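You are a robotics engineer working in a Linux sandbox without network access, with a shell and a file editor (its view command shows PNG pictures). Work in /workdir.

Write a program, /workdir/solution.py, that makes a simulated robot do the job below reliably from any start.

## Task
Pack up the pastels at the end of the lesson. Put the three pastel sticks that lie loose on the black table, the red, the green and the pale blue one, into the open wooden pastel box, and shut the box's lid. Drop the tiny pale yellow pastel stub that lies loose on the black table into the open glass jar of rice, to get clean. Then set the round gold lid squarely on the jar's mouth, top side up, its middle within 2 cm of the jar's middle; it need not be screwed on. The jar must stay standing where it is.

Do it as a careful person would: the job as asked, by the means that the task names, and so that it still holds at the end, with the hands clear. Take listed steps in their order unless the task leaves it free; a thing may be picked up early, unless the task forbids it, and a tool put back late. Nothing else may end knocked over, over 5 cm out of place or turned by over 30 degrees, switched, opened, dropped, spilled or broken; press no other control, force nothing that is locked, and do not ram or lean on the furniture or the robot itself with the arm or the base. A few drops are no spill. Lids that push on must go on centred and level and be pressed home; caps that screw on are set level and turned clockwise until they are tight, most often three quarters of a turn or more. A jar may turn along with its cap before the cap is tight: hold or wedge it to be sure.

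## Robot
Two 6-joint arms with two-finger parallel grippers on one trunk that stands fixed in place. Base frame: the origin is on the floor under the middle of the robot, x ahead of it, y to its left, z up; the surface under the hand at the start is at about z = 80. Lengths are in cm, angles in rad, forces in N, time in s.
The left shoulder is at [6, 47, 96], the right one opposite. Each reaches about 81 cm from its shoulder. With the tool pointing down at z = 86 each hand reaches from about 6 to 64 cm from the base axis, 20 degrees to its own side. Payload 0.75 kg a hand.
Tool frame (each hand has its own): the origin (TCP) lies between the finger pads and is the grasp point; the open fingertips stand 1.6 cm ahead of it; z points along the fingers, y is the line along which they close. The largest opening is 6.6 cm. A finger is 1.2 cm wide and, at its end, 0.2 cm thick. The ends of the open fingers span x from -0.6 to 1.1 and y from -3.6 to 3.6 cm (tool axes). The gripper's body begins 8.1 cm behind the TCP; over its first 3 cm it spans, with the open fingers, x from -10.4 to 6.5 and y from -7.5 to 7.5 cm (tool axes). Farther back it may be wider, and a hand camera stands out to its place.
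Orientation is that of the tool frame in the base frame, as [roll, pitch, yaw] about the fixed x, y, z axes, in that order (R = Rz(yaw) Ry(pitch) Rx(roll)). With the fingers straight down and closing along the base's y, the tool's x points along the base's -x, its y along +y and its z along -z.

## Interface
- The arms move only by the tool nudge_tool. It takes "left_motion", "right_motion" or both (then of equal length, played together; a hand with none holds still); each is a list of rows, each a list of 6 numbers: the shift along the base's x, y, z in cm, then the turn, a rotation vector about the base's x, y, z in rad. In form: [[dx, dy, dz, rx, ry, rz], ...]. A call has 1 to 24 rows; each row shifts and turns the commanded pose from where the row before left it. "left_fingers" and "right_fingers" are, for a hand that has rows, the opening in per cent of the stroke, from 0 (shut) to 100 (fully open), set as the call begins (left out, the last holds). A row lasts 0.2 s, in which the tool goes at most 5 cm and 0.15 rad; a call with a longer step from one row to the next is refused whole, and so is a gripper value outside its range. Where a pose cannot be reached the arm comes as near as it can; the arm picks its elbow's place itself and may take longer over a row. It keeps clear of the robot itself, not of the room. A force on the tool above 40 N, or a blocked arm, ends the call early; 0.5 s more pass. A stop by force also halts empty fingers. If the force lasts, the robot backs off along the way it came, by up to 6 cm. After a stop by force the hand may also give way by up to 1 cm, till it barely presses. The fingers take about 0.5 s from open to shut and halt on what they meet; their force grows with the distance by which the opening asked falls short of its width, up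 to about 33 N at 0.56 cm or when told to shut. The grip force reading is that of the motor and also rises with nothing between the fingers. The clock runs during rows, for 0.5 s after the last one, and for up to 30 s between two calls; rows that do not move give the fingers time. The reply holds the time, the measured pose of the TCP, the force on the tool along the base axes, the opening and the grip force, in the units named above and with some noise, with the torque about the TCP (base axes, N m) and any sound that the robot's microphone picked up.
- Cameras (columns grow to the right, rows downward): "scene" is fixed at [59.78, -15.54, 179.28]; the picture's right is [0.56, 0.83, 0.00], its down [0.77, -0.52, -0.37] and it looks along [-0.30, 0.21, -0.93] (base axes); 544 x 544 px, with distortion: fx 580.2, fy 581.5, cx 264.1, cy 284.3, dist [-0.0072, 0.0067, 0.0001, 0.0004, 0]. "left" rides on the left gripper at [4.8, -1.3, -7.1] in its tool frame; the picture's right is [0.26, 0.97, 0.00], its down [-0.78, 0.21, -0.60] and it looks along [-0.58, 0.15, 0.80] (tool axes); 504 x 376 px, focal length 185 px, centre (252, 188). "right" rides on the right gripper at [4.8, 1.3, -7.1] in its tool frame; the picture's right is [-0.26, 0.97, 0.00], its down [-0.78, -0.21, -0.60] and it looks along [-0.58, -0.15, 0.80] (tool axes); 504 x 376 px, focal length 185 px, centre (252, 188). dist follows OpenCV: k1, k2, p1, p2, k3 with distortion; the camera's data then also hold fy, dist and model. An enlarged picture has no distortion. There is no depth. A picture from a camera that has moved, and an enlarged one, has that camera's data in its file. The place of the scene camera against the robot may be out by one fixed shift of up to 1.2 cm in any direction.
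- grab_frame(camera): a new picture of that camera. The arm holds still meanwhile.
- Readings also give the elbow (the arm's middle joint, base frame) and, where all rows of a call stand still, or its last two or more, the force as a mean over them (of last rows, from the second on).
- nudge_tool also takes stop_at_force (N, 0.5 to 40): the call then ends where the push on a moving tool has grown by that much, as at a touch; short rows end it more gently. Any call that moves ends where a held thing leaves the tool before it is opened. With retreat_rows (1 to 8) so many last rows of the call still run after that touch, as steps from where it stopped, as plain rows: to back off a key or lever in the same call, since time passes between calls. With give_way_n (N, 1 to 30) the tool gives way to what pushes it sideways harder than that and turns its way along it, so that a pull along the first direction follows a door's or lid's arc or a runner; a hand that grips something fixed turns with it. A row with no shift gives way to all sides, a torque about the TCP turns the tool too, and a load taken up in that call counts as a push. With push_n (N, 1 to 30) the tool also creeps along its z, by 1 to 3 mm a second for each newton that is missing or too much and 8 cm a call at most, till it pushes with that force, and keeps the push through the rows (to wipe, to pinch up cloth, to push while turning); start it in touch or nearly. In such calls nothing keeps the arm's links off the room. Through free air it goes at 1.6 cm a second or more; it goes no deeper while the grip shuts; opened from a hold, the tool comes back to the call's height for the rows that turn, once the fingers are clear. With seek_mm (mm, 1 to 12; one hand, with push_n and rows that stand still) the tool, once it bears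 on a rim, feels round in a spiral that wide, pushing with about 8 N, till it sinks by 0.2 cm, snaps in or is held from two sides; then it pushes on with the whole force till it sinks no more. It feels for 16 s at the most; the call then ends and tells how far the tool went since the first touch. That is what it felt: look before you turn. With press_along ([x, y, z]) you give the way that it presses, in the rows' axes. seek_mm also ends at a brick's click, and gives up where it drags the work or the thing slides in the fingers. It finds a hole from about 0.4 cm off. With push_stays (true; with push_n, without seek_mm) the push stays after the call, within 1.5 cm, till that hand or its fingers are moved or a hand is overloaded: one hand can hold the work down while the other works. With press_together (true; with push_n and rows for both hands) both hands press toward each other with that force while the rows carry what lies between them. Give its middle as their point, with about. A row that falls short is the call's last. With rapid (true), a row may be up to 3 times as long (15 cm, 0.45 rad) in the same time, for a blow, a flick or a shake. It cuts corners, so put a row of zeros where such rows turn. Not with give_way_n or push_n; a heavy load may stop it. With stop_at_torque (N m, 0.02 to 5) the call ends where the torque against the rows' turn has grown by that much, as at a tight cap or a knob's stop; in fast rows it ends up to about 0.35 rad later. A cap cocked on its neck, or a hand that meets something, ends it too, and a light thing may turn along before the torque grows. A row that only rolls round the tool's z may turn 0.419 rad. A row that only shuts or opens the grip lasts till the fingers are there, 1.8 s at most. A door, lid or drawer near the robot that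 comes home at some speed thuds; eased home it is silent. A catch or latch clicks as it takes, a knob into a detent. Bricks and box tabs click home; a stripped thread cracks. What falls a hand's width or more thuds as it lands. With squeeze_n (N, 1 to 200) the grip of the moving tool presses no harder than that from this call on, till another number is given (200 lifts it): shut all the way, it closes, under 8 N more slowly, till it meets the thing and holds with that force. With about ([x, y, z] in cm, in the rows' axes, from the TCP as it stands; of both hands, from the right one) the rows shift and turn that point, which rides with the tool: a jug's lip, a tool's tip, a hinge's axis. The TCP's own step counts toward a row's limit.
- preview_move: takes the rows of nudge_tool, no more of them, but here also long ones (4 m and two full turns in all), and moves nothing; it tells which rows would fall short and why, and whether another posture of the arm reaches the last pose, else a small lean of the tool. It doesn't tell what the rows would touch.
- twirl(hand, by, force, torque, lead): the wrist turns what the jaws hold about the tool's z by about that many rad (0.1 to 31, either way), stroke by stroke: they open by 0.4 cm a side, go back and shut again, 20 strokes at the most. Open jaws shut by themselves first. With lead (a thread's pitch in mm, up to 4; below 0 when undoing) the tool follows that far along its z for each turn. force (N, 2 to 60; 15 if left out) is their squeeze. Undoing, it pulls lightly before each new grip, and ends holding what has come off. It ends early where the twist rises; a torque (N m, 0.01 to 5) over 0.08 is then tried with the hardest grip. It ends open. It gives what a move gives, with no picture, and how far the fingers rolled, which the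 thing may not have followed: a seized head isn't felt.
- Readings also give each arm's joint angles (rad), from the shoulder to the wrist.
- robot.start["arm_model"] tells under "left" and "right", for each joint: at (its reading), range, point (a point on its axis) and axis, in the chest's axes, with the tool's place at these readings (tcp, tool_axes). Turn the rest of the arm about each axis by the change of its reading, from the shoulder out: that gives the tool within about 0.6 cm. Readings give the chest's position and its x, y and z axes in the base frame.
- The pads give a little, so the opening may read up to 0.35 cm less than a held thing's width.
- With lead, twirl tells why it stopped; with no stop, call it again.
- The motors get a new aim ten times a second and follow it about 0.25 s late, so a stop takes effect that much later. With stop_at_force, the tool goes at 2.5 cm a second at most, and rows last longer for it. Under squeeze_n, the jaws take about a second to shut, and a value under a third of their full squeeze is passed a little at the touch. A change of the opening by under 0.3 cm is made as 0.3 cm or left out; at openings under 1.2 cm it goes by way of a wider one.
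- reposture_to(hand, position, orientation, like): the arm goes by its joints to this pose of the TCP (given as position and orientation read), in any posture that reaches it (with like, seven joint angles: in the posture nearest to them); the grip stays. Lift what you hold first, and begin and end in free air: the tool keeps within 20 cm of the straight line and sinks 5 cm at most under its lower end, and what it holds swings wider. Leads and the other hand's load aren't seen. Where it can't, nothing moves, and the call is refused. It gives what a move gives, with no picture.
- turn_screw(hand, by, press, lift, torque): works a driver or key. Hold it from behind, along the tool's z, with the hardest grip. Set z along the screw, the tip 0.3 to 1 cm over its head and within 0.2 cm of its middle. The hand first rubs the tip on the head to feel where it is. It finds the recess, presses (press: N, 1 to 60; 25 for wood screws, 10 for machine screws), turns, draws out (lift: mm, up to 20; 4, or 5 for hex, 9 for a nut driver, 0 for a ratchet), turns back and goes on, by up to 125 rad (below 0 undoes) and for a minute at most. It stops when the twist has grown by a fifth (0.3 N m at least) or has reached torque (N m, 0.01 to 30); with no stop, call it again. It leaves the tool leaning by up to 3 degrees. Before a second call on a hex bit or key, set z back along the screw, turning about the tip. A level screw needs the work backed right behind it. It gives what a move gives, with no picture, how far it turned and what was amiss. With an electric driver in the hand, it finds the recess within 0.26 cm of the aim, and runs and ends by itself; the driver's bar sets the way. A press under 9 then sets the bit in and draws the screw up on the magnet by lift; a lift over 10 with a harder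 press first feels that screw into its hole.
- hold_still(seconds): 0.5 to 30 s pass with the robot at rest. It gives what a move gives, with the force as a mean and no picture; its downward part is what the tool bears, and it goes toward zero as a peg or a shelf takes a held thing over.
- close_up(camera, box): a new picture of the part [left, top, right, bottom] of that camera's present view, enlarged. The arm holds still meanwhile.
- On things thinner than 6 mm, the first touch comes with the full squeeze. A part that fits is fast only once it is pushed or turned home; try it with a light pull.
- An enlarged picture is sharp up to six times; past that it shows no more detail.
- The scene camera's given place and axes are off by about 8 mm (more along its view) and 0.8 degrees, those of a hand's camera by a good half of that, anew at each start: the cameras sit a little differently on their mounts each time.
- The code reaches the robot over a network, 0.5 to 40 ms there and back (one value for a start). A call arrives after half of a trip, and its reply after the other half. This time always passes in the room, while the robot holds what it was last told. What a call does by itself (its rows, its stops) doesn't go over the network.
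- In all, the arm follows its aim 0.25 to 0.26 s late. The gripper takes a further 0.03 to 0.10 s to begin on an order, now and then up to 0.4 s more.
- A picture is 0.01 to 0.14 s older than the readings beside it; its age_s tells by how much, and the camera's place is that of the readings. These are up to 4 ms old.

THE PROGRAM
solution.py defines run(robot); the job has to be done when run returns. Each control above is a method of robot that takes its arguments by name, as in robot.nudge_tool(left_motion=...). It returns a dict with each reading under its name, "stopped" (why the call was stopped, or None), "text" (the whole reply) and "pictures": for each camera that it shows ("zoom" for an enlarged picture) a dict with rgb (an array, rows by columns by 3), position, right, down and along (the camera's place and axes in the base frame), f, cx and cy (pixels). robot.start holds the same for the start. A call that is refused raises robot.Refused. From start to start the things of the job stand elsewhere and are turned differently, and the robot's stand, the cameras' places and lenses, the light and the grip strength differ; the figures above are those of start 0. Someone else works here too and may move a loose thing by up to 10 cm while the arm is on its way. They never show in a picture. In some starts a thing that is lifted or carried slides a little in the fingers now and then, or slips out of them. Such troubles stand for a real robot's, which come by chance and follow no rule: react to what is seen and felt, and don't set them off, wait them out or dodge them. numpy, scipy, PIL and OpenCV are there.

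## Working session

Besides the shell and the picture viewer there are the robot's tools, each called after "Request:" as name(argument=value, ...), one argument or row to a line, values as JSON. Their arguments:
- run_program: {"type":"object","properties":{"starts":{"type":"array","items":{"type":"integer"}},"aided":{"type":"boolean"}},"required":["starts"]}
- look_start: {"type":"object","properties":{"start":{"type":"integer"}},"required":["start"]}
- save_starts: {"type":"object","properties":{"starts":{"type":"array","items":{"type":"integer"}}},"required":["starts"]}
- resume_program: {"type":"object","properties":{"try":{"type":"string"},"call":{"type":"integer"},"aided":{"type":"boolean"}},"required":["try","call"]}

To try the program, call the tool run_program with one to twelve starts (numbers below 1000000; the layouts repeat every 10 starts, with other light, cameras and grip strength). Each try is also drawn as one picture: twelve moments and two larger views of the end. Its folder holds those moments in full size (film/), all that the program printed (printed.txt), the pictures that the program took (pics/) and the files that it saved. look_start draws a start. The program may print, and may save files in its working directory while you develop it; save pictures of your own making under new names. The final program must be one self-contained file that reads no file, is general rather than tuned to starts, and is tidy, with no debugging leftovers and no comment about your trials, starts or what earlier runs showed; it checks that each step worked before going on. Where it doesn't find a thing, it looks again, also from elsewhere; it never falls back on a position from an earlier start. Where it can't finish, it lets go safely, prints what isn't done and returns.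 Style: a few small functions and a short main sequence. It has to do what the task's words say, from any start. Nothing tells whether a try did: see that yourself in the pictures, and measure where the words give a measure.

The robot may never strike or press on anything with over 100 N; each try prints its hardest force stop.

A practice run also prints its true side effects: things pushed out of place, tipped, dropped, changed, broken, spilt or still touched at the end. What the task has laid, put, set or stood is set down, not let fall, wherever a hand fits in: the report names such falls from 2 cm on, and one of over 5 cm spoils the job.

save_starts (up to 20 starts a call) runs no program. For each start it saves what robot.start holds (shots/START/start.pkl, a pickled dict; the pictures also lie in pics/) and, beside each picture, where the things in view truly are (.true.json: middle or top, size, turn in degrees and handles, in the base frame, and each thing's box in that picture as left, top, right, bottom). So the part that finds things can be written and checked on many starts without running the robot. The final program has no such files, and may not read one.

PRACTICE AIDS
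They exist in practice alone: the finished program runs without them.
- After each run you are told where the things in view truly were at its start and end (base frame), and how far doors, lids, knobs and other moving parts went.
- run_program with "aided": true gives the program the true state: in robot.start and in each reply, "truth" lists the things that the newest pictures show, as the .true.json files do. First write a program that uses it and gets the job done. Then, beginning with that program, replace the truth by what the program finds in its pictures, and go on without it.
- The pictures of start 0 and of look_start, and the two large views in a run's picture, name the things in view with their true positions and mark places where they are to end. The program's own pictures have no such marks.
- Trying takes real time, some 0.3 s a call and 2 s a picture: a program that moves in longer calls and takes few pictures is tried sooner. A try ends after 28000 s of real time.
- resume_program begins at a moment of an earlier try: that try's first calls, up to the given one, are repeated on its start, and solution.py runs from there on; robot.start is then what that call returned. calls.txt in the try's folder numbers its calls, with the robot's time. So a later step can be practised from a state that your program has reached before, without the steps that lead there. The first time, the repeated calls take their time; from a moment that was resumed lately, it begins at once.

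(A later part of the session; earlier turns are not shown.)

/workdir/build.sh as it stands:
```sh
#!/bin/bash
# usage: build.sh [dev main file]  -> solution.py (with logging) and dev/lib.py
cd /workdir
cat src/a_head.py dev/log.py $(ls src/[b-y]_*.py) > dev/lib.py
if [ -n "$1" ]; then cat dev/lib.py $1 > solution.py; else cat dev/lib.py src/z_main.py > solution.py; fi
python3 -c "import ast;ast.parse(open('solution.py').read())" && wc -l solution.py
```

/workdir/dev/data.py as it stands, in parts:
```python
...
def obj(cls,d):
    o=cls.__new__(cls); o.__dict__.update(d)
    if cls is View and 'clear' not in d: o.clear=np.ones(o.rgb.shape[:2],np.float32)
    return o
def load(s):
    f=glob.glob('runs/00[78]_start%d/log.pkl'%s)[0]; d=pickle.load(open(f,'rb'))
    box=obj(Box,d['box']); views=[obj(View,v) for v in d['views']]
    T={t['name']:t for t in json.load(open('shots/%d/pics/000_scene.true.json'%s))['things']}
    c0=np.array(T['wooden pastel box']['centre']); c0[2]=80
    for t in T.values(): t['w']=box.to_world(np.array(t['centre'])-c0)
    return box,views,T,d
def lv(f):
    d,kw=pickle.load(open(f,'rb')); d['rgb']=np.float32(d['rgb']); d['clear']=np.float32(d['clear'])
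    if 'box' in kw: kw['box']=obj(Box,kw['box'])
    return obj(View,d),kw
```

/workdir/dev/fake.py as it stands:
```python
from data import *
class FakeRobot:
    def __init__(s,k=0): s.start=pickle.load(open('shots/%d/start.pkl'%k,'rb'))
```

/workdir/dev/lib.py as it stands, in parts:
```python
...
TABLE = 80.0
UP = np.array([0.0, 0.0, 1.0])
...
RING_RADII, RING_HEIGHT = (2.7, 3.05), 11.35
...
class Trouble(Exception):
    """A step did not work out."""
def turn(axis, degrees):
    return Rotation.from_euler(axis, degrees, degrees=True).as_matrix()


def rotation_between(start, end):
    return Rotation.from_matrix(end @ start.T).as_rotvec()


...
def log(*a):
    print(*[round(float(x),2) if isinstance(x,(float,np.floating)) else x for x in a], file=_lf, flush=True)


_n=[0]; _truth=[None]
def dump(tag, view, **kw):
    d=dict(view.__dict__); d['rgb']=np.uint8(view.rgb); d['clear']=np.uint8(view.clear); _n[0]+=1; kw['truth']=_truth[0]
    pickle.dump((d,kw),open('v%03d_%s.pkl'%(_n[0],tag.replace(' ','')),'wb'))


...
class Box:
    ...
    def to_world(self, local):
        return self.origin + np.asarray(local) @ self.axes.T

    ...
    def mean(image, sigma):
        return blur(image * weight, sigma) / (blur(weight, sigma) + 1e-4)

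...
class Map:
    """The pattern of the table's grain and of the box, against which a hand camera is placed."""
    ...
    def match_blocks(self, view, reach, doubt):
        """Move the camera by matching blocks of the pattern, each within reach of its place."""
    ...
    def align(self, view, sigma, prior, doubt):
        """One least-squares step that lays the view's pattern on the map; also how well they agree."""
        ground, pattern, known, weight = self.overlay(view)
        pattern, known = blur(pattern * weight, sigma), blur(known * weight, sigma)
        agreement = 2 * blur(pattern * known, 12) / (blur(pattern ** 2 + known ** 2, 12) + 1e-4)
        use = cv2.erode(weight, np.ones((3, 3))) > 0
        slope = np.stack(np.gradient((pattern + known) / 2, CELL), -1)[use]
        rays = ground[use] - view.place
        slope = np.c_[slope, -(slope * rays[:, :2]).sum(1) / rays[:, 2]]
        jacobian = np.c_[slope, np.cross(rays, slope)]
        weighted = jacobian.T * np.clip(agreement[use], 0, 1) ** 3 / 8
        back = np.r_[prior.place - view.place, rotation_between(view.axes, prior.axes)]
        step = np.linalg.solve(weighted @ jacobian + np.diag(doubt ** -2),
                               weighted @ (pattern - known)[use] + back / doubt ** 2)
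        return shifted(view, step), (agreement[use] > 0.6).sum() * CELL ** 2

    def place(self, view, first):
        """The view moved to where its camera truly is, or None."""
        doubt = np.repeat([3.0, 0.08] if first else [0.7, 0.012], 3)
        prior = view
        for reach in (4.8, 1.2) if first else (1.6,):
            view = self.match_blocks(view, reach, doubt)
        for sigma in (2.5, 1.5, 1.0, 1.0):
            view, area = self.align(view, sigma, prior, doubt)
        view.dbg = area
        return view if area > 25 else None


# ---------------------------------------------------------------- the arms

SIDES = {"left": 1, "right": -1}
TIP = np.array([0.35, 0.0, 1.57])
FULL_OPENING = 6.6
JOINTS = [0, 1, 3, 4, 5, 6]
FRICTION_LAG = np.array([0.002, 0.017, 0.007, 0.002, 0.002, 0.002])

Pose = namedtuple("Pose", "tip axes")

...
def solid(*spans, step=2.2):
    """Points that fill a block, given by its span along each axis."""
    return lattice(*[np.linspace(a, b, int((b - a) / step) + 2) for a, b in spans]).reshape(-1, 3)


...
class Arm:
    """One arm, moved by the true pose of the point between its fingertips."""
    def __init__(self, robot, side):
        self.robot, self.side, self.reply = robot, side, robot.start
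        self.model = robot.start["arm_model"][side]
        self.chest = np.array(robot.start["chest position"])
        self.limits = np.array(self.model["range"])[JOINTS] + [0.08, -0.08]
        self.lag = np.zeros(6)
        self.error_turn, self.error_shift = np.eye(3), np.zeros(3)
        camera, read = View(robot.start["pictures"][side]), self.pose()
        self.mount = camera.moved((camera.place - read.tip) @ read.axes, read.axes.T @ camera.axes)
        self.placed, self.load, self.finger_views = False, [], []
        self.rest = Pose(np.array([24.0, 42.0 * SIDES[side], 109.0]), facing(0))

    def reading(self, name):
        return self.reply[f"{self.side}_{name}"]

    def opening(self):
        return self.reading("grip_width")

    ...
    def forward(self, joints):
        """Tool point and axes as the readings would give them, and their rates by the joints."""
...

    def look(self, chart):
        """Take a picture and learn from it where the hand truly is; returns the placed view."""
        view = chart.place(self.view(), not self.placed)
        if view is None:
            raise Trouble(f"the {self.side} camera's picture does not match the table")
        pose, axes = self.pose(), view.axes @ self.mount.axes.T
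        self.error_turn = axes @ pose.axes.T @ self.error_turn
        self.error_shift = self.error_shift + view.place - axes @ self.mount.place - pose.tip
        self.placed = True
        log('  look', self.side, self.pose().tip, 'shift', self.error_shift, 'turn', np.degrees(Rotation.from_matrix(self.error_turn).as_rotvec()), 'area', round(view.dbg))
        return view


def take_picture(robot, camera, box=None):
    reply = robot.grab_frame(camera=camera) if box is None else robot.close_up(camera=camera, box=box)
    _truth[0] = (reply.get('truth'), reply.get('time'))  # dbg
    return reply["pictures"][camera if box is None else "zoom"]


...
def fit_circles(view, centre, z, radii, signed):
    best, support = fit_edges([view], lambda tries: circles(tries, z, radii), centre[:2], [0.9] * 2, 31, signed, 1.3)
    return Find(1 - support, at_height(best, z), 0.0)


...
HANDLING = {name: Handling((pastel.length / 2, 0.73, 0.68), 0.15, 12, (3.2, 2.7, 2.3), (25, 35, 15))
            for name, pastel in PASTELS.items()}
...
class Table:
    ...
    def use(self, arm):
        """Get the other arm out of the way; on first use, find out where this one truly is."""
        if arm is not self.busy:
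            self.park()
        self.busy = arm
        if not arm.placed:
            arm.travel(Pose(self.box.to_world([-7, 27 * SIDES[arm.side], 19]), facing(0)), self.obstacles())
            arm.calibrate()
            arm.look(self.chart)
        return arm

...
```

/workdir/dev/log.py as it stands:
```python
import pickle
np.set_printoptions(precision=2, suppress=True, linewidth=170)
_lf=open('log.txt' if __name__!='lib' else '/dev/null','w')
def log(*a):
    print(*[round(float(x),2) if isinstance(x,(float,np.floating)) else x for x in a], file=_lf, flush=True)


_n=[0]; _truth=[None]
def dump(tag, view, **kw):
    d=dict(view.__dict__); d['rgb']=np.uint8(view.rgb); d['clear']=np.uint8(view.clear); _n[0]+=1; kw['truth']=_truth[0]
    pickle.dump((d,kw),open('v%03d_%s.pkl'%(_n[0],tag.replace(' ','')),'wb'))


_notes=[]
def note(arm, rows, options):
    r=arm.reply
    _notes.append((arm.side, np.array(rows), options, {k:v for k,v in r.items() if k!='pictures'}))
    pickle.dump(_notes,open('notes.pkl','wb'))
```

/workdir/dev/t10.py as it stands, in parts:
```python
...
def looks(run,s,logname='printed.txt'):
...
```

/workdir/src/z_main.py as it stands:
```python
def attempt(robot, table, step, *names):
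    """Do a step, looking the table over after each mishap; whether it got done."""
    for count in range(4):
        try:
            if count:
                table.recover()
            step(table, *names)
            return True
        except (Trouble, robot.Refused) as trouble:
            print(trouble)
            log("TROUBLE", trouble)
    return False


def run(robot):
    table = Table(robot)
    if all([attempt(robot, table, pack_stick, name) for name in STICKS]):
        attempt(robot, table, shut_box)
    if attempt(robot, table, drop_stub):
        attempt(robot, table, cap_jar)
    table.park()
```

View /workdir/pics/m.png

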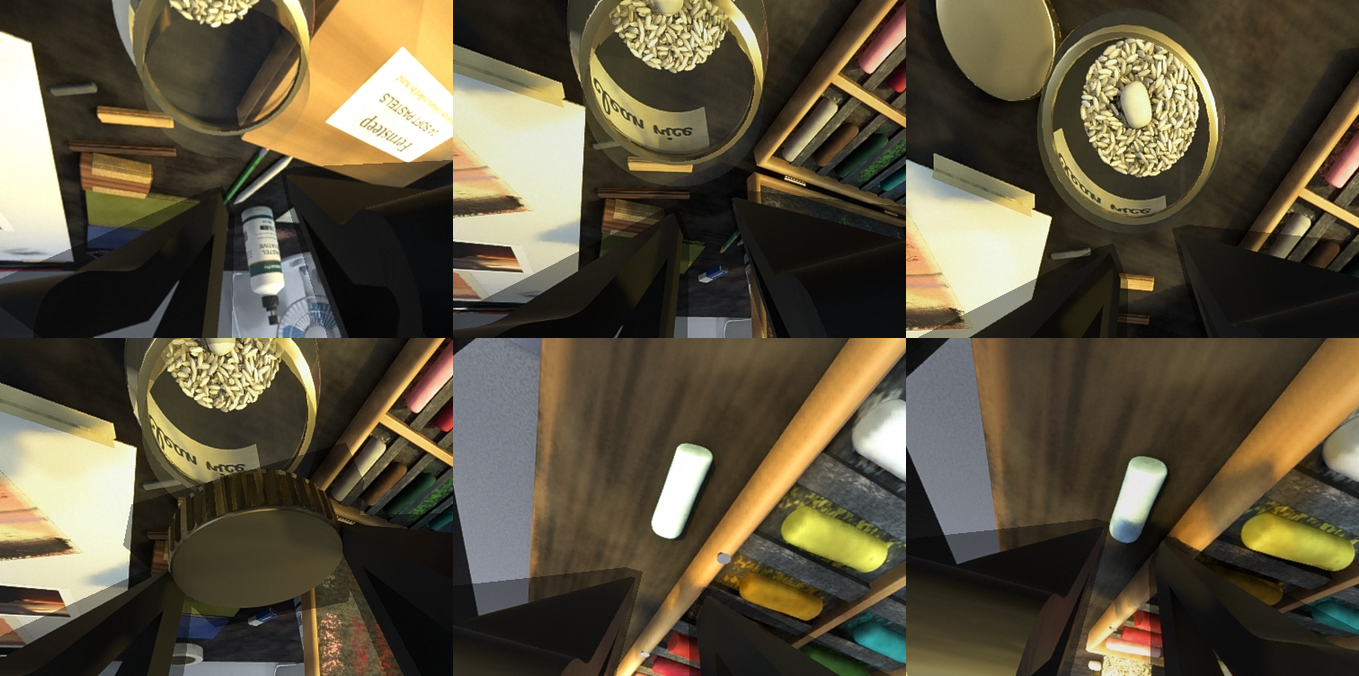

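```bash
cd /workdir && cat > dev/replay.py <<'EOF'
from fake import *
import re,os
from PIL import Image
def picture(f):
    j=json.load(open(f[:-4]+'.json')); j['rgb']=np.array(Image.open(f).convert('RGB')); return j
def prep(run,s):
    N=pickle.load(open(run+'/notes.pkl','rb')); txt=open(run+'/printed.txt').read()
    tiles=[lv(f) for f in sorted(glob.glob(run+'/v*_tile.pkl'))[:8]]; box=tiles[0][1]['box']
    chart=Map(box,[t[0] for t in tiles]); out=[]; shut=False
    for f in sorted(glob.glob(run+'/pics/*_left.png')+glob.glob(run+'/pics/*_right.png')):
        if os.path.basename(f).startswith('000'): continue
        side=f[:-4].split('_')[-1]; arm=Arm(FakeRobot(s),side); p=picture(f); best=None
        for sd,rows,opt,rep in N:
            if sd!=side: continue
            arm.reply=rep; po=arm.pose(); d=np.linalg.norm(po.tip+po.axes@arm.mount.place-p['position'])
            if best is None or d<best[0]: best=(d,rep)
        rep=best[1]; q=rep[side+'_joint angles']
        op=0 if shut else 104
        if side=='left' and q[4]>1.1 and rep['left_grip_width']>6:
            if rep['left_position'][2]<93: shut=True; op=15
        off=np.array(re.search('calibrate %s \[(.*?)\]'%side,txt)[1].split(),float)
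        out.append(dict(f=f,side=side,rep=rep,d=best[0],op=op,off=off))
    T={t['name']:t for t in json.load(open('shots/%d/pics/000_scene.true.json'%s))['things']}
    c0=np.array(T['wooden pastel box']['centre']); c0[2]=80
    jar=box.to_world(np.array(T['rice jar']['centre'])-c0)
    return dict(s=s,box=box.__dict__,chart={k:v for k,v in chart.__dict__.items() if k!='box'},looks=out,jar=jar)
class Rob(FakeRobot):
    def grab_frame(s,camera): return {'pictures':{camera:s.pic}}
def set_state(arm,o):
    arm.reply=o['rep']; arm.robot.pic=picture(o['f']); w=arm.opening(); arm.load=[]
    if arm.reading('finger_force')>5 and w>1:
        name='lid' if w>5 else 'stub' if arm.side=='right' else 'red stick'
        half=np.array(HANDLING[name].half); p=arm.pose(); yaw=np.degrees(np.arctan2(p.axes[1,1],p.axes[0,1]))-90
        arm.load=[(solid(*np.c_[-half,half],step=1.0)@turn('z',yaw).T+[0,0,half[2]-HANDLING[name].depth-0.5*abs(p.axes[2,0])])@p.axes]
if __name__=='__main__':
    R=[prep('runs/013_start%d'%s,s) for s in range(1,7)]
    pickle.dump(R,open('dev/replay.pkl','wb')); print([(len(r['looks']),max(o['d'] for o in r['looks'])) for r in R])
EOF
python3 dev/replay.py
python3 - <<'EOF'
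s=open('/workdir/src/d_map.py').read()
a=s.index('    def place(self')
s=s[:a]+'''    def place(self, view, first):
        """The view moved to where its camera truly is, or None."""
        prior, best = view, (TUNE['area'], None)
        for wide in (True,) if first else (False, True):
            view, doubt = prior, np.repeat([3.0, 0.08] if first else TUNE['doubt'], 3)
            for reach in (4.8, 1.2) if wide else (1.6,):
                view = self.match_blocks(view, reach, doubt)
            for sigma in (2.5, 1.5, 1.0, 1.0):
                view, area = self.align(view, sigma, prior, doubt)
            view.dbg = area
            best = max(best, (area, view), key=lambda option: option[0])
            if area > 80:
                break
        return best[1]


TUNE = dict(area=50, doubt=[0.5, 0.01], data=8)
'''
s=s.replace("** 3 / 8","** 3 / TUNE['data']")
open('/workdir/src/d_map.py','w').write(s)
s=open('/workdir/src/e_arm.py').read()
a=s.index('    def look(self'); b=s.index('def take_picture')
s=s[:a]+'''    def error_rates(self):
        """How the hand's error here follows from the map's shift and turn and the joints' offsets."""
        point, axes, rates = self.forward(self.joints())
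        rates[:3] += np.cross(rates[3:].T, axes @ TIP).T
        return np.c_[np.eye(6, 3), np.r_[np.cross(UP, point), UP], rates]

    def expect(self):
        """Set the hand's error to what the earlier looks suggest for this posture."""
        rows, errors = [np.diag(1 / ERROR_SPREAD)], [0 * ERROR_SPREAD]
        for joints, rates, error, height in self.looks:
            noise = np.repeat([0.08, 0.004], 3) * (1 + np.linalg.norm(joints - self.joints())) * (height / 12) ** TUNE.get('hp', 1.5)
            rows.append(rates / noise[:, None])
            errors.append(error / noise)
        error = self.error_rates() @ np.linalg.lstsq(np.vstack(rows), np.concatenate(errors), rcond=None)[0]
        self.error_shift, self.error_turn = error[:3], Rotation.from_rotvec(error[3:]).as_matrix()

    def look(self, chart):
        """Take a picture and learn from it where the hand truly is; returns the placed view."""
        self.expect()
        prior = self.view()
        dump('look', prior, side=self.side, box=chart.box.__dict__)
        self.dbg = (self.error_shift, self.error_turn)
        view = chart.place(prior, not self.looks)
        if view is None:
            raise Trouble(f"the {self.side} camera's picture does not match the table")
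        pose, axes = self.pose(), view.axes @ self.mount.axes.T
        self.error_turn = axes @ pose.axes.T @ self.error_turn
        self.error_shift = self.error_shift + view.place - axes @ self.mount.place - pose.tip
        error = np.r_[self.error_shift, rotation_between(np.eye(3), self.error_turn)]
        self.looks.append((self.joints(), self.error_rates(), error, view.place[2] - TABLE))
        log('  look', self.side, self.pose().tip, 'shift', self.error_shift, 'turn', np.degrees(error[3:]), 'new', self.error_shift - self.dbg[0], np.degrees(rotation_between(self.dbg[1], self.error_turn)), 'area', round(view.dbg))
        return view


'''+s[b:]
s=s.replace("self.placed, self.load, self.finger_views = False, [], []","self.looks, self.load, self.finger_views = [], [], []")
s=s.replace('Pose = namedtuple','ERROR_SPREAD = np.array([2.0, 2.0, 0.5, 0.015, 0.01, 0.02, 0.02, 0.03, 0.03, 0.03])\n\nPose = namedtuple').replace("0.002])\n\nERROR","0.002])\nERROR")
open('/workdir/src/e_arm.py','w').write(s)
s=open('/workdir/src/h_job.py').read()
s=s.replace("if not arm.placed:","if not arm.looks:")
open('/workdir/src/h_job.py','w').write(s)
s=open('/workdir/dev/log.py').read()
s=s.replace("def dump(tag, view, **kw):\n","def dump(tag, view, **kw):\n    if __name__=='lib': return\n")
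open('/workdir/dev/log.py','w').write(s)
EOF
./build.sh
cat > dev/t11.py <<'EOF'
from replay import *
import lib
R=pickle.load(open('dev/replay.pkl','rb'))
def go(r,verbose=False):
    box=obj(Box,dict(r['box'])); chart=obj(Map,r['chart']); chart.box=box; arms={}; new=[]; J=[]; fails=0
    for o in r['looks']:
        if o['side'] not in arms:
            a=arms[o['side']]=Arm(Rob(r['s']),o['side']); a.mount.place=a.mount.place-o['off']; a.limits=a.limits*0+[-9,9]
        a=arms[o['side']]; box.opening=o['op']; set_state(a,o); first=not a.looks
        try: v=a.look(chart)
        except Trouble:
            fails+=1
            if verbose: print('FAIL',o['f'])
            continue
        n=np.r_[a.error_shift-a.dbg[0],np.degrees(rotation_between(a.dbg[1],a.error_turn))]
        if not first: new.append(n)
        j=''
        if o['side']=='right' and 93<a.pose().tip[2] and np.linalg.norm((a.pose().tip-r['jar'])[:2])<5:
            f=fit_circles(v,r['jar'],TABLE+RING_HEIGHT,RING_RADII,False); j=(f.centre-r['jar'])[:2]; J.append(j)
        if verbose: print(o['f'][-13:],a.pose().tip.round(0),'new',n,round(v.dbg),j)
    return np.array(new),np.array(J),fails
if __name__=='__main__':
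    for arg in sys.argv[1:]:
        lib.TUNE.update(eval(arg)); N=[];Js=[];F=0
        for r in R:
            n,J,f=go(r,lib.TUNE.get('v')); N.append(n); Js.append(J); F+=f
        N=np.vstack(N); J=np.vstack(Js)
        print(arg,'innov',np.sqrt((N**2).mean(0)),'jar rms',np.sqrt((J**2).mean(0)),'max',abs(J).max(0),'fails',F,flush=True)
EOF
(time python3 dev/t11.py "dict(data=8)" "dict(data=200)") > /tmp/a.txt 2>&1 & python3 dev/t11.py "dict(data=50)" "dict(data=800)"; wait; cat /tmp/a.txt
```

```text
[(46, np.float64(0.2925882999468528)), (26, np.float64(0.2854062948092433)), (30, np.float64(0.28224309214341264)), (30, np.float64(0.2970588668665969)), (25, np.float64(0.20827287558081342)), (25, np.float64(0.24766782023999612))]
1147 solution.py
dict(data=50) innov [0.14 0.13 0.11 0.33 0.33 0.4 ] jar rms [0.09 0.1 ] max [0.25 0.3 ] fails 0
dict(data=800) innov [0.17 0.15 0.12 0.15 0.11 0.25] jar rms [0.24 0.17] max [0.46 0.46] fails 1
/workdir/dev/replay.py:21: SyntaxWarning: invalid escape sequence '\['
  off=np.array(re.search('calibrate %s \[(.*?)\]'%side,txt)[1].split(),float)
dict(data=8) innov [0.22 0.15 0.17 0.5  0.62 0.45] jar rms [0.32 0.09] max [0.78 0.29] fails 0
dict(data=200) innov [0.14 0.13 0.11 0.24 0.22 0.36] jar rms [0.12 0.08] max [0.33 0.16] fails 0

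real	2m7.896s
user	1m52.233s
sys	0m14.967s/workdir/dev/replay.py:21: SyntaxWarning: invalid escape sequence '\['
  off=np.array(re.search('calibrate %s \[(.*?)\]'%side,txt)[1].split(),float)
/workdir/dev/replay.py:21: SyntaxWarning: invalid escape sequence '\['
  off=np.array(re.search('calibrate %s \[(.*?)\]'%side,txt)[1].split(),float)
```

```bash
cd /workdir && sed -i 's/re.search(.calibrate/re.search(r'"'"'calibrate/' dev/replay.py && python3 dev/t11.py "dict(data=100,v=1)" > /tmp/a.txt; awk '{print}' /tmp/a.txt | sed -n '133,190p' | cut -c1-130; tail -1 /tmp/a.txt
```

```text
/023_left.png [39. 32. 99.] new [ 2.78 -1.45 -0.11 -5.24 -1.19  1.7 ] 573 
/028_left.png [34. 27. 86.] new [ 0.16  0.53 -0.32 -1.71  0.88  1.69] 311 
/031_left.png [34. 26. 83.] new [ 0.04  0.09  0.12 -0.48  0.45  0.09] 250 
/044_left.png [38.  3. 84.] new [ 0.03  0.05  0.16 -0.1   0.17 -0.28] 152 
/046_left.png [39.  3. 83.] new [-0.    0.01  0.01 -0.17  0.13 -0.13] 130 
/056_left.png [39.  3. 85.] new [-0.06 -0.03  0.04  0.01  0.25  0.17] 216 
/064_left.png [47. 38. 87.] new [-0.06  0.19 -0.02 -0.17  0.19  0.15] 343 
/085_left.png [47. 38. 87.] new [-0.11  0.    0.2  -0.37 -0.04  0.01] 328 
/106_left.png [47. 39. 87.] new [ 0.03  0.05 -0.08 -0.11  0.13 -0.02] 327 
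/127_left.png [47. 38. 86.] new [ 0.04 -0.04 -0.07 -0.47  0.03  0.3 ] 323 
/133_left.png [28. 19. 87.] new [ 0.04 -0.15  0.08 -0.18  0.24  0.02] 140 
/136_left.png [27. 19. 82.] new [ 0.03 -0.07  0.04 -0.18  0.23 -0.07] 74 
180_right.png [ 37. -20.  99.] new [ 2.04  0.07  0.02  1.45 -1.31 -4.42] 388 
186_right.png [ 39. -11.  85.] new [ 0.19 -0.14 -0.4   0.5  -0.61 -1.68] 216 
189_right.png [ 39. -11.  83.] new [ 0.03 -0.05  0.01  0.16  0.04 -0.15] 141 
202_right.png [ 44. -17.  97.] new [ 0.12  0.07  0.05  0.11  0.04 -0.5 ] 143 [-0.15 -0.08]
205_right.png [ 44. -17.  95.] new [ 0.07  0.02  0.04  0.12 -0.04 -0.38] 118 [-0.1  -0.09]
214_right.png [ 44. -17.  96.] new [ 0.08  0.04 -0.    0.01 -0.03 -0.25] 125 [-0.09 -0.08]
217_right.png [ 44. -17.  95.] new [ 0.03  0.01  0.03  0.1  -0.03 -0.26] 119 [-0.07 -0.07]
238_right.png [ 44. -17.  95.] new [ 0.01  0.12 -0.05 -0.26  0.02 -0.26] 212 [-0.11 -0.03]
241_right.png [ 45. -17.  95.] new [ 0.03  0.07 -0.01 -0.18  0.01 -0.23] 219 [-0.07 -0.03]
247_right.png [ 42. -27.  87.] new [ 0.    0.03  0.01  0.03 -0.24 -0.61] 213 
251_right.png [ 42. -27.  83.] new [-0.01  0.02 -0.   -0.06 -0.23 -0.18] 135 
263_right.png [ 45. -16.  97.] new [ 0.06 -0.02 -0.01 -0.07  0.04 -0.04] 119 [-0.14 -0.16]
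266_right.png [ 44. -17.  95.] new [ 0.05  0.02 -0.04 -0.14  0.   -0.08] 104 [-0.09 -0.12]
/023_left.png [39. 30. 99.] new [ 0.49 -2.05 -0.27  3.09 -0.13  1.89] 601 
/028_left.png [37. 30. 86.] new [ 0.25 -0.31  0.03  0.18 -0.31  0.19] 321 
/033_left.png [37. 31. 83.] new [ 0.05 -0.03  0.07  0.12 -0.23 -0.07] 258 
/045_left.png [40.  1. 84.] new [-0.47  0.03  0.03 -0.25 -0.01  0.32] 177 
/048_left.png [41.  1. 83.] new [ 0.01  0.01 -0.03 -0.09 -0.06 -0.02] 129 
/056_left.png [41.  1. 86.] new [-0.04  0.02  0.02  0.09 -0.21  0.22] 243 
/063_left.png [46. 23. 86.] new [-0.38 -0.22 -0.23  0.44  0.67  0.04] 286 
/070_left.png [46. 23. 83.] new [-0.14 -0.34  0.23 -0.08  0.43 -0.41] 221 
/082_left.png [49.  5. 84.] new [-0.06  0.    0.08  0.29 -0.26  0.23] 153 
/090_left.png [49.  5. 83.] new [-0.07  0.   -0.01  0.33 -0.1   0.22] 131 
/102_left.png [49.  5. 86.] new [-0.03 -0.04  0.01  0.2  -0.25  0.18] 191 
/109_left.png [30. 15. 87.] new [-0.04  0.08  0.    0.1   0.06  0.1 ] 258 
/116_left.png [30. 15. 83.] new [-0.09 -0.   -0.01  0.03  0.14  0.04] 166 
/126_left.png [49. 15. 84.] new [-0.   -0.02  0.05  0.02 -0.13  0.2 ] 175 
/129_left.png [49. 15. 83.] new [-0.   -0.01  0.07  0.03 -0.1   0.07] 154 
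/135_left.png [49. 16. 86.] new [ 0.01 -0.02 -0.03 -0.09 -0.11  0.13] 200 
/144_left.png [57. 22. 96.] new [-0.38 -0.07 -0.05  0.34  0.34  0.18] 188 
/157_left.png [41. 15. 89.] new [-0.31  0.22 -0.27  0.3   0.35 -0.07] 151 
/169_left.png [40. 11. 88.] new [ 0.06  0.13 -0.04  0.28 -0.26  0.31] 187 
/197_left.png [39. 10. 86.] new [ 0.02  0.09 -0.01  0.21 -0.26  0.26] 159 
214_right.png [ 38. -24.  99.] new [-0.36 -2.18  0.17  1.36 -0.02 -0.24] 432 
220_right.png [ 33. -25.  86.] new [-0.14 -0.14 -0.07  0.22  0.1  -0.02] 188 
225_right.png [ 33. -25.  82.] new [-0.01 -0.02 -0.06  0.16  0.02  0.02] 146 
239_right.png [ 48. -15.  93.] new [-0.27 -0.35 -0.47 -0.18  0.23 -0.18] 131 [ 0.03 -0.05]
243_right.png [ 49. -15.  96.] new [ 0.12  0.04 -0.13 -0.11 -0.01  0.1 ] 154 [-0.03 -0.23]
dict(data=100,v=1) innov [0.14 0.13 0.11 0.29 0.27 0.38] jar rms [0.09 0.08] max [0.23 0.23] fails 0
dict(data=100,v=1) innov [0.14 0.13 0.11 0.29 0.27 0.38] jar rms [0.09 0.08] max [0.23 0.23] fails 0
```

```bash
cd /workdir; sed -i "s/for sigma in (2.5, 1.5, 1.0, 1.0):/for sigma in TUNE.get('sig', (2.5, 1.5, 1.0, 1.0)):/; s/\*\* 3 \/ TUNE\['data'\]/** 3 * sigma ** TUNE.get('sp', 0) \/ TUNE['data']/" src/d_map.py && ./build.sh && (python3 dev/t11.py "dict(data=100,v=1,sp=2)" > /tmp/b.txt & python3 dev/t11.py "dict(data=100,v=1,sig=(2.5,1.5,1,1,1,1,1,1))" > /tmp/c.txt; wait); for f in a b c; do grep -E "^/0(63|70)_left.png \[46" /tmp/$f.txt; tail -1 /tmp/$f.txt; done; python3 - <<'EOF'
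import re,numpy as np
def rd(f): return [(l[:13],np.array(re.search(r'new \[(.*?)\]',l)[1].split(),float),int(re.search(r'\] (\d+) ',l)[1])) for l in open(f) if 'new [' in l]
a,b,c=rd('/tmp/a.txt'),rd('/tmp/b.txt'),rd('/tmp/c.txt')
for x,y,z in zip(a,b,c):
    if abs(x[1]-z[1])[:3].max()>0.1 or abs(y[1]-z[1])[:3].max()>0.1: print(x,y[1:],z[1:])
print(sorted(x[2] for x in b)[:12])
EOF
```

```text
1147 solution.py
/063_left.png [46. 23. 86.] new [-0.38 -0.22 -0.23  0.44  0.67  0.04] 286 
/070_left.png [46. 23. 83.] new [-0.14 -0.34  0.23 -0.08  0.43 -0.41] 221 
dict(data=100,v=1) innov [0.14 0.13 0.11 0.29 0.27 0.38] jar rms [0.09 0.08] max [0.23 0.23] fails 0
/063_left.png [46. 23. 86.] new [-0.37 -0.22 -0.22  0.45  0.68  0.04] 286 
/070_left.png [46. 23. 83.] new [-0.14 -0.34  0.23 -0.06  0.43 -0.41] 221 
dict(data=100,v=1,sp=2) innov [0.14 0.13 0.11 0.29 0.29 0.38] jar rms [0.09 0.09] max [0.22 0.28] fails 0
/063_left.png [46. 23. 86.] new [-0.37 -0.22 -0.23  0.44  0.67  0.05] 286 
/070_left.png [46. 23. 83.] new [-0.14 -0.34  0.24 -0.13  0.43 -0.4 ] 220 
dict(data=100,v=1,sig=(2.5,1.5,1,1,1,1,1,1)) innov [0.14 0.13 0.11 0.28 0.27 0.38] jar rms [0.09 0.07] max [0.22 0.17] fails 0
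('221_right.png', array([ 0.17, -0.28,  0.01, -0.24,  0.07,  0.03]), 104) (array([ 0.2 , -0.29, -0.05, -0.26,  0.08,  0.04]), 107) (array([ 0.15, -0.26,  0.12, -0.18, -0.01,  0.03]), 94)
('236_right.png', array([ 0.06, -0.09,  0.  , -0.09,  0.05,  0.01]), 106) (array([ 0.08, -0.1 , -0.07, -0.15,  0.09,  0.07]), 110) (array([ 0.04, -0.08,  0.05, -0.03, -0.01, -0.03]), 102)
('239_right.png', array([-0.27, -0.35, -0.47, -0.18,  0.23, -0.18]), 131) (array([-0.28, -0.45, -0.62, -0.23,  0.25,  0.15]), 119) (array([-0.28, -0.3 , -0.36, -0.12,  0.13, -0.3 ]), 138)
[67, 69, 73, 74, 74, 78, 81, 88, 92, 97, 103, 103]
```

```bash
cd /workdir && ls && cat build.sh && wc -l src/* && cat src/a_head.py src/b_view.py src/c_box.py src/d_map.py
```

```text
all.txt
build.sh
dev
mont.py
pics
runs
shots
solution.py
src
start0
#!/bin/bash
# usage: build.sh [dev main file]  -> solution.py (with logging) and dev/lib.py
cd /workdir
cat src/a_head.py dev/log.py $(ls src/[b-y]_*.py) > dev/lib.py
if [ -n "$1" ]; then cat dev/lib.py $1 > solution.py; else cat dev/lib.py src/z_main.py > solution.py; fi
python3 -c "import ast;ast.parse(open('solution.py').read())" && wc -l solution.py
   51 src/a_head.py
   79 src/b_view.py
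   95 src/c_box.py
  118 src/d_map.py
  302 src/e_arm.py
   37 src/f_scene.py
  118 src/g_find.py
  173 src/h_job.py
  132 src/i_steps.py
   21 src/z_main.py
 1126 total
"""Pack up the pastels: sticks into their box, box shut, stub into the rice, lid on the jar.

The scene camera maps the table. Each hand learns where it truly is by matching its own
pictures to that map, so all places below are in the map's frame (cm).
"""
import copy
import itertools
from collections import namedtuple

import cv2
import numpy as np
from scipy.optimize import least_squares
from scipy.spatial.transform import Rotation

TABLE = 80.0
UP = np.array([0.0, 0.0, 1.0])
CELL = 0.08

BOX_HALF = np.array([8.5, 13.5])
BOX_HEIGHT, BOX_WALL, BOX_FLOOR = 2.2, 0.7, 0.8
BAR_HALF, BAR_HEIGHT = 0.27, 1.6
RIB_HALF, RIB_HEIGHT = 0.6, 1.25
SLOT_PITCH, SLOT_ROW = 3.657, 4.0
HINGE = np.array([8.7, 0.0, BOX_HEIGHT])
COVER_LENGTH, COVER_THICKNESS = 17.2, 1.6
PASTEL_RADIUS = 0.68
JAR_RADIUS, JAR_HEIGHT, RICE_HEIGHT = 3.6, 12.8, 2.5
RING_RADII, RING_HEIGHT = (2.7, 3.05), 11.35
LID_RADIUS, LID_HEIGHT = 3.05, 1.5


class Trouble(Exception):
    """A step did not work out."""


def turn(axis, degrees):
    return Rotation.from_euler(axis, degrees, degrees=True).as_matrix()


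def rotation_between(start, end):
    return Rotation.from_matrix(end @ start.T).as_rotvec()


def lattice(*axes):
    return np.stack(np.meshgrid(*axes, indexing="ij"), -1)


def at_height(point, z):
    return np.array([point[0], point[1], z])


# ---------------------------------------------------------------- pictures

class View:
    """A picture and the place and axes of the camera that took it."""

    def __init__(self, picture, place=None, axes=None):
        self.rgb = np.asarray(picture["rgb"], np.float32)
        self.focal = np.array([picture["f"], picture.get("fy", picture["f"])])
        self.centre = np.array([picture["cx"], picture["cy"]])
        given = np.transpose([picture["right"], picture["down"], picture["along"]])
        self.place = np.array(picture["position"], float) if place is None else place
        self.axes = Rotation.from_matrix(given).as_matrix() if axes is None else axes
        self.clear = np.ones(self.rgb.shape[:2], np.float32)

    def moved(self, place, axes):
        other = copy.copy(self)
        other.place, other.axes = place, axes
        return other

    def pixels(self, points):
        local = (points - self.place) @ self.axes
        return local[..., :2] / np.maximum(local[..., 2:], 1e-3) * self.focal + self.centre

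    def points(self, pixels, z):
        rays = np.insert((pixels - self.centre) / self.focal, 2, 1.0, axis=-1) @ self.axes.T
        return self.place + rays * ((z - self.place[2]) / rays[..., 2])[..., None]

    def ground(self, z, cell=CELL):
        """A level grid over what the middle of the picture shows."""
        middle = self.points(np.array(self.rgb.shape[1::-1]) / 2, z)
        return patch(middle, min(24, 250 * np.linalg.norm(middle - self.place) / self.focal[0] * 1.5), cell)

    def sample(self, points, image=None):
        """The picture's values at a 2-D array of points, and which of them are in clear view."""
        pixels = np.clip(self.pixels(points) - 0.5, -9, 9999).astype(np.float32)
        seen = cv2.remap(self.clear, pixels, None, cv2.INTER_LINEAR) > 0.99
        image = self.rgb if image is None else image
        return cv2.remap(image, pixels, None, cv2.INTER_LINEAR), seen


def patch(centre, half, cell):
    """A level square grid of points around centre."""
    steps = np.arange(-half, half, cell)
    return np.insert(lattice(steps, steps), 2, 0.0, axis=-1) + centre


def blur(image, sigma):
    return cv2.GaussianBlur(image, (0, 0), sigma)


def edge_support(view, curves, sigma, signed):
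    """For each candidate (a set of curves), how well its curves lie on edges, from 0 to 1.

    If signed, only edges count that are brighter to the left of the curve.
    """
    smooth = blur(np.log(view.rgb + 10), sigma) * sigma / 8
    flat = curves.reshape(len(curves), -1, 3)
    (gx, seen), (gy, _) = (view.sample(flat, cv2.Sobel(smooth, -1, *d)) for d in ((1, 0), (0, 1)))
    way = np.gradient(view.pixels(curves), axis=2).reshape(len(curves), -1, 2)
    way /= np.linalg.norm(way, axis=-1, keepdims=True) + 1e-9
    across = gx * way[..., 1:] - gy * way[..., :1]
    across = np.linalg.norm(np.maximum(across, 0) if signed else across, axis=-1)
    along = np.linalg.norm(gx * way[..., :1] + gy * way[..., 1:], axis=-1)
    strength = across / (across + 0.06)
    support = strength * across ** 2 / (across ** 2 + 4 * along ** 2 + 1e-5)
    return (support * seen).sum(1) / np.maximum(seen.sum(1), 0.6 * seen.shape[1])


def fit_edges(views, outline, guess, span, steps, signed=False, coarse=2.5):
    """Search, coarse to fine, for the parameters that lay outline(parameters) on edges."""
    best, span = np.array(guess, float), np.array(span, float)
    for sigma in np.geomspace(coarse, 1, 4):
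        tries = best + span * lattice(*[np.linspace(-1, 1, steps)] * len(best)).reshape(-1, len(best))
        curves = outline(tries)
        support = np.mean([edge_support(view, curves, sigma, signed) for view in views], axis=0)
        best, span, steps = tries[support.argmax()], span * 2.6 / (steps - 1), 7
    return best, support.max()


# ---------------------------------------------------------------- the box

class Box:
    """The pastel box: its x runs from the front wall to the hinge, its origin is on the table."""

    def __init__(self, x, y, yaw):
        self.origin, self.yaw, self.axes = np.array([x, y, TABLE]), yaw, turn("z", yaw)
        self.opening, self.empty = 104.0, []

    def to_world(self, local):
        return self.origin + np.asarray(local) @ self.axes.T

    def to_local(self, points):
        return (points - self.origin) @ self.axes

    def slot_floor(self, slot):
        return self.to_world([slot[0] * SLOT_ROW, slot[1] * SLOT_PITCH, BOX_FLOOR])

    def cover_point(self, opening, reach, side, out):
        """The point that far from the hinge, to the left, and out from the cover's inner side."""
        return self.to_world(HINGE + np.asarray([-reach, side, out]).T @ turn("y", opening).T)

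    def relief(self, points):
        """Height of the surface at these places, and where that height is well known."""
        x, y = np.moveaxis(self.to_local(points)[..., :2], -1, 0)
        inside = (abs(x) < BOX_HALF[0]) & (abs(y) < BOX_HALF[1])
        under_cover = (x > BOX_HALF[0]) & (x < BOX_HALF[0] + 12) & (abs(y) < BOX_HALF[1] + 5)
        if self.opening < 60:
            return TABLE + inside * (BOX_HEIGHT + COVER_THICKNESS), ~inside & ~under_cover
        wall = (abs(x) > BOX_HALF[0] - BOX_WALL) | (abs(y) > BOX_HALF[1] - BOX_WALL)
        column, row = np.round(y / SLOT_PITCH), np.sign(x)
        rib = (abs(y - column * SLOT_PITCH) > SLOT_PITCH / 2 - RIB_HALF) & (abs(y) < 3 * SLOT_PITCH)
        empty = np.zeros_like(inside)
        for slot in self.empty:
            empty |= (row == slot[0]) & (column == slot[1])
        height = np.select([~inside, wall, abs(x) < BAR_HALF, rib, empty],
                           [0, BOX_HEIGHT, BAR_HEIGHT, RIB_HEIGHT, BOX_FLOOR], BOX_FLOOR + PASTEL_RADIUS)
        return TABLE + height, ~under_cover


def rough_box(view):
    """Find the bright frame and middle bar of the box in a view of the whole table."""
    cell = 0.25
    ground = patch([42.0, 0.0, TABLE + BOX_HEIGHT], 50, cell)
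    red = view.sample(ground)[0][..., 0]
    ridges = cv2.morphologyEx(np.log(red + 20), cv2.MORPH_TOPHAT, np.ones((9, 9)))
    ridges = blur(np.clip(ridges, 0, 0.7), 1.0)
    x, y = BOX_HALF - BOX_WALL / 2
    bars = [[(a, -y), (a, y)] for a in (-x, 0, x)] + [[(-x, b), (x, b)] for b in (-y, y)]
    best = (0, None)
    for yaw in np.arange(-45, 45, 1.5):
        score = 1.0
        for ends in np.array(bars) @ turn("z", yaw)[:2, :2].T / cell + 70:
            line = cv2.line(np.zeros((141, 141), np.float32), *np.int32(ends[:, ::-1].round()), 1)
            score = score * cv2.filter2D(ridges, -1, line / line.sum())
        if score.max() > best[0]:
            best = (score.max(), Box(*ground.reshape(-1, 3)[score.argmax(), :2], yaw))
    return best[1]


def box_outline(box, camera):
    """The edges, in the box's axes, that have its bright wood to their left."""
    eye, inner, lines = box.to_local(camera), BOX_HALF - BOX_WALL, []

    def add(axis, at, facing, foot, top, start, end):
        in_sight = (eye[axis] - at) * facing > 0
        line = np.zeros((7, 3)) + [0, 0, foot if in_sight else top]
        line[:, axis], line[:, 1 - axis] = at, np.linspace(start, end, 7)
        lines.append(line[::int(facing * (-1) ** axis * np.sign(end - start))])

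    add(0, -BOX_HALF[0], -1, 0, BOX_HEIGHT, -12, 12)
    for s in (-1, 1):
        add(0, s * inner[0], -s, BOX_FLOOR, BOX_HEIGHT, -12, 12)
        add(0, s * BAR_HALF, s, BOX_FLOOR, BAR_HEIGHT, -12, 12)
        add(1, s * BOX_HALF[1], s, 0, BOX_HEIGHT, -7.5, 7.5)
        add(1, s * inner[1], -s, BOX_FLOOR, BOX_HEIGHT, -7, 7)
        for row, k in itertools.product((-1, 1), range(-3, 3)):
            add(1, (k + 0.5) * SLOT_PITCH + s * RIB_HALF, s, RIB_HEIGHT, RIB_HEIGHT, row * 1.2, row * 6.8)
    return np.array(lines)


def fit_box(view, rough):
    """The box's exact place in an enlarged view, how large it shows, and the fit's quality."""
    edges = box_outline(rough, view.place)

    def outline(tries):
        axes = Rotation.from_euler("z", tries[:, 2], degrees=True).as_matrix()
        turned = np.einsum("nij,cpj->ncpi", axes * tries[:, 3, None, None], edges)
        return turned + np.insert(tries[:, :2], 2, TABLE, axis=1)[:, None, None]

    (x, y, yaw, scale), support = fit_edges([view], outline, [*rough.origin[:2], rough.yaw, 1],
                                            [0.7, 0.7, 1.6, 0.036], 9, signed=True)
    return Box(x, y, yaw), scale, support


# ---------------------------------------------------------------- the map

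def texture(view, ground, usable):
    """Fine pattern of the surface at the ground points, free of lighting, and where it is seen."""
    grey, seen = view.sample(ground, blur(np.log(view.rgb.mean(2) + 12), 0.6))
    weight = np.float32(seen & usable)

    def mean(image, sigma):
        return blur(image * weight, sigma) / (blur(weight, sigma) + 1e-4)

    pattern = mean(grey, 1) - mean(grey, 7)
    return pattern / np.sqrt(mean(pattern ** 2, 7) + 1e-4) * weight, weight


def surface(box, camera, flat):
    """Lift a level grid onto the table and the box; also tell which points the camera can see."""
    ground = flat.copy()
    ground[..., 2], usable = box.relief(flat)
    slope = (camera - ground) / (camera[2] - ground[..., 2:])
    for rise in (0.25, 0.6, 1.2, 2.1):
        usable &= box.relief(ground + rise * slope)[0] < ground[..., 2] + rise
    return ground, usable


def shifted(view, step):
    """The view with its camera moved by step[:3] and turned by step[3:]."""
    return view.moved(view.place + step[:3], Rotation.from_rotvec(step[3:]).as_matrix() @ view.axes)


class Map:
    """The pattern of the table's grain and of the box, against which a hand camera is placed."""

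    def __init__(self, box, views):
        self.box = box
        self.corner = box.origin - [45, 70, 0]
        self.pattern = np.zeros((int(80 / CELL), int(140 / CELL)), np.float32)
        self.count = np.zeros_like(self.pattern)
        for view in views:
            window, flat = self.window(view.points(np.array(view.rgb.shape[:2]) / 2, TABLE), 26)
            pattern, weight = texture(view, *surface(box, view.place, flat))
            self.pattern[window] += pattern
            self.count[window] += weight
        self.pattern /= np.maximum(self.count, 1)

    def window(self, centre, half):
        low, high = (np.clip(np.int32((centre + s * half - self.corner)[:2] / CELL), 0, self.pattern.shape)
                     for s in (-1, 1))
        cells = lattice(np.arange(low[0], high[0]), np.arange(low[1], high[1]))
        return np.s_[low[0]:high[0], low[1]:high[1]], self.corner + np.insert(cells * CELL, 2, 0, axis=-1)

    def overlay(self, view):
        """Ground points near the camera, their pattern in the view and on the map, and their weight."""
        window, flat = self.window(view.place + 6 * view.axes[:, 2], 15)
        ground, usable = surface(self.box, view.place, flat)
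        steep = np.linalg.norm(ground - view.place, axis=-1) < 2.6 * (view.place[2] - TABLE)
        pattern, weight = texture(view, ground, usable & steep)
        return ground, pattern, self.pattern[window], weight * (self.count[window] > 0)

    def match_blocks(self, view, reach, doubt):
        """Move the camera by matching blocks of the pattern, each within reach of its place."""
        ground, pattern, known, weight = self.overlay(view)
        size, reach, points, targets = 44, int(reach / CELL), [], []
        known = np.pad(known, reach)
        for i, j in itertools.product(*(range(0, n - size, size // 2) for n in pattern.shape)):
            block = np.s_[i:i + size, j:j + size]
            if weight[block].mean() > 0.5:
                around = known[i:i + size + 2 * reach, j:j + size + 2 * reach]
                _, score, _, where = cv2.minMaxLoc(cv2.matchTemplate(around, pattern[block], cv2.TM_CCOEFF_NORMED))
                if score > 0.45:
                    points.append(np.average(ground[block].reshape(-1, 3), 0, weight[block].ravel()))
                    targets.append(points[-1][:2] + (np.array(where[::-1]) - reach) * CELL)
        if len(points) < 6:
            return view
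        points, targets = np.array(points), np.array(targets)
        pixels = view.pixels(points)

        def misfit(step):
            off = shifted(view, step).points(pixels, points[:, 2])[:, :2] - targets
            return np.r_[off.ravel(), 0.15 * step / doubt]

        step = np.r_[np.median(targets - points[:, :2], 0), 0, 0, 0, 0]
        for tolerance in (0.5, 0.15):
            step = least_squares(misfit, step, loss="cauchy", f_scale=tolerance).x
        return shifted(view, step)

    def align(self, view, sigma, prior, doubt):
        """One least-squares step that lays the view's pattern on the map; also how well they agree."""
        ground, pattern, known, weight = self.overlay(view)
        pattern, known = blur(pattern * weight, sigma), blur(known * weight, sigma)
        agreement = 2 * blur(pattern * known, 12) / (blur(pattern ** 2 + known ** 2, 12) + 1e-4)
        use = cv2.erode(weight, np.ones((3, 3))) > 0
        slope = np.stack(np.gradient((pattern + known) / 2, CELL), -1)[use]
        rays = ground[use] - view.place
        slope = np.c_[slope, -(slope * rays[:, :2]).sum(1) / rays[:, 2]]
        jacobian = np.c_[slope, np.cross(rays, slope)]
        weighted = jacobian.T * np.clip(agreement[use], 0, 1) ** 3 * sigma ** TUNE.get('sp', 0) / TUNE['data']
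        back = np.r_[prior.place - view.place, rotation_between(view.axes, prior.axes)]
        step = np.linalg.solve(weighted @ jacobian + np.diag(doubt ** -2),
                               weighted @ (pattern - known)[use] + back / doubt ** 2)
        return shifted(view, step), (agreement[use] > 0.6).sum() * CELL ** 2

    def place(self, view, first):
        """The view moved to where its camera truly is, or None."""
        prior, best = view, (TUNE['area'], None)
        for wide in (True,) if first else (False, True):
            view, doubt = prior, np.repeat([3.0, 0.08] if first else TUNE['doubt'], 3)
            for reach in (4.8, 1.2) if wide else (1.6,):
                view = self.match_blocks(view, reach, doubt)
            for sigma in TUNE.get('sig', (2.5, 1.5, 1.0, 1.0)):
                view, area = self.align(view, sigma, prior, doubt)
            view.dbg = area
            best = max(best, (area, view), key=lambda option: option[0])
            if area > 80:
                break
        return best[1]


TUNE = dict(area=50, doubt=[0.5, 0.01], data=8)
```

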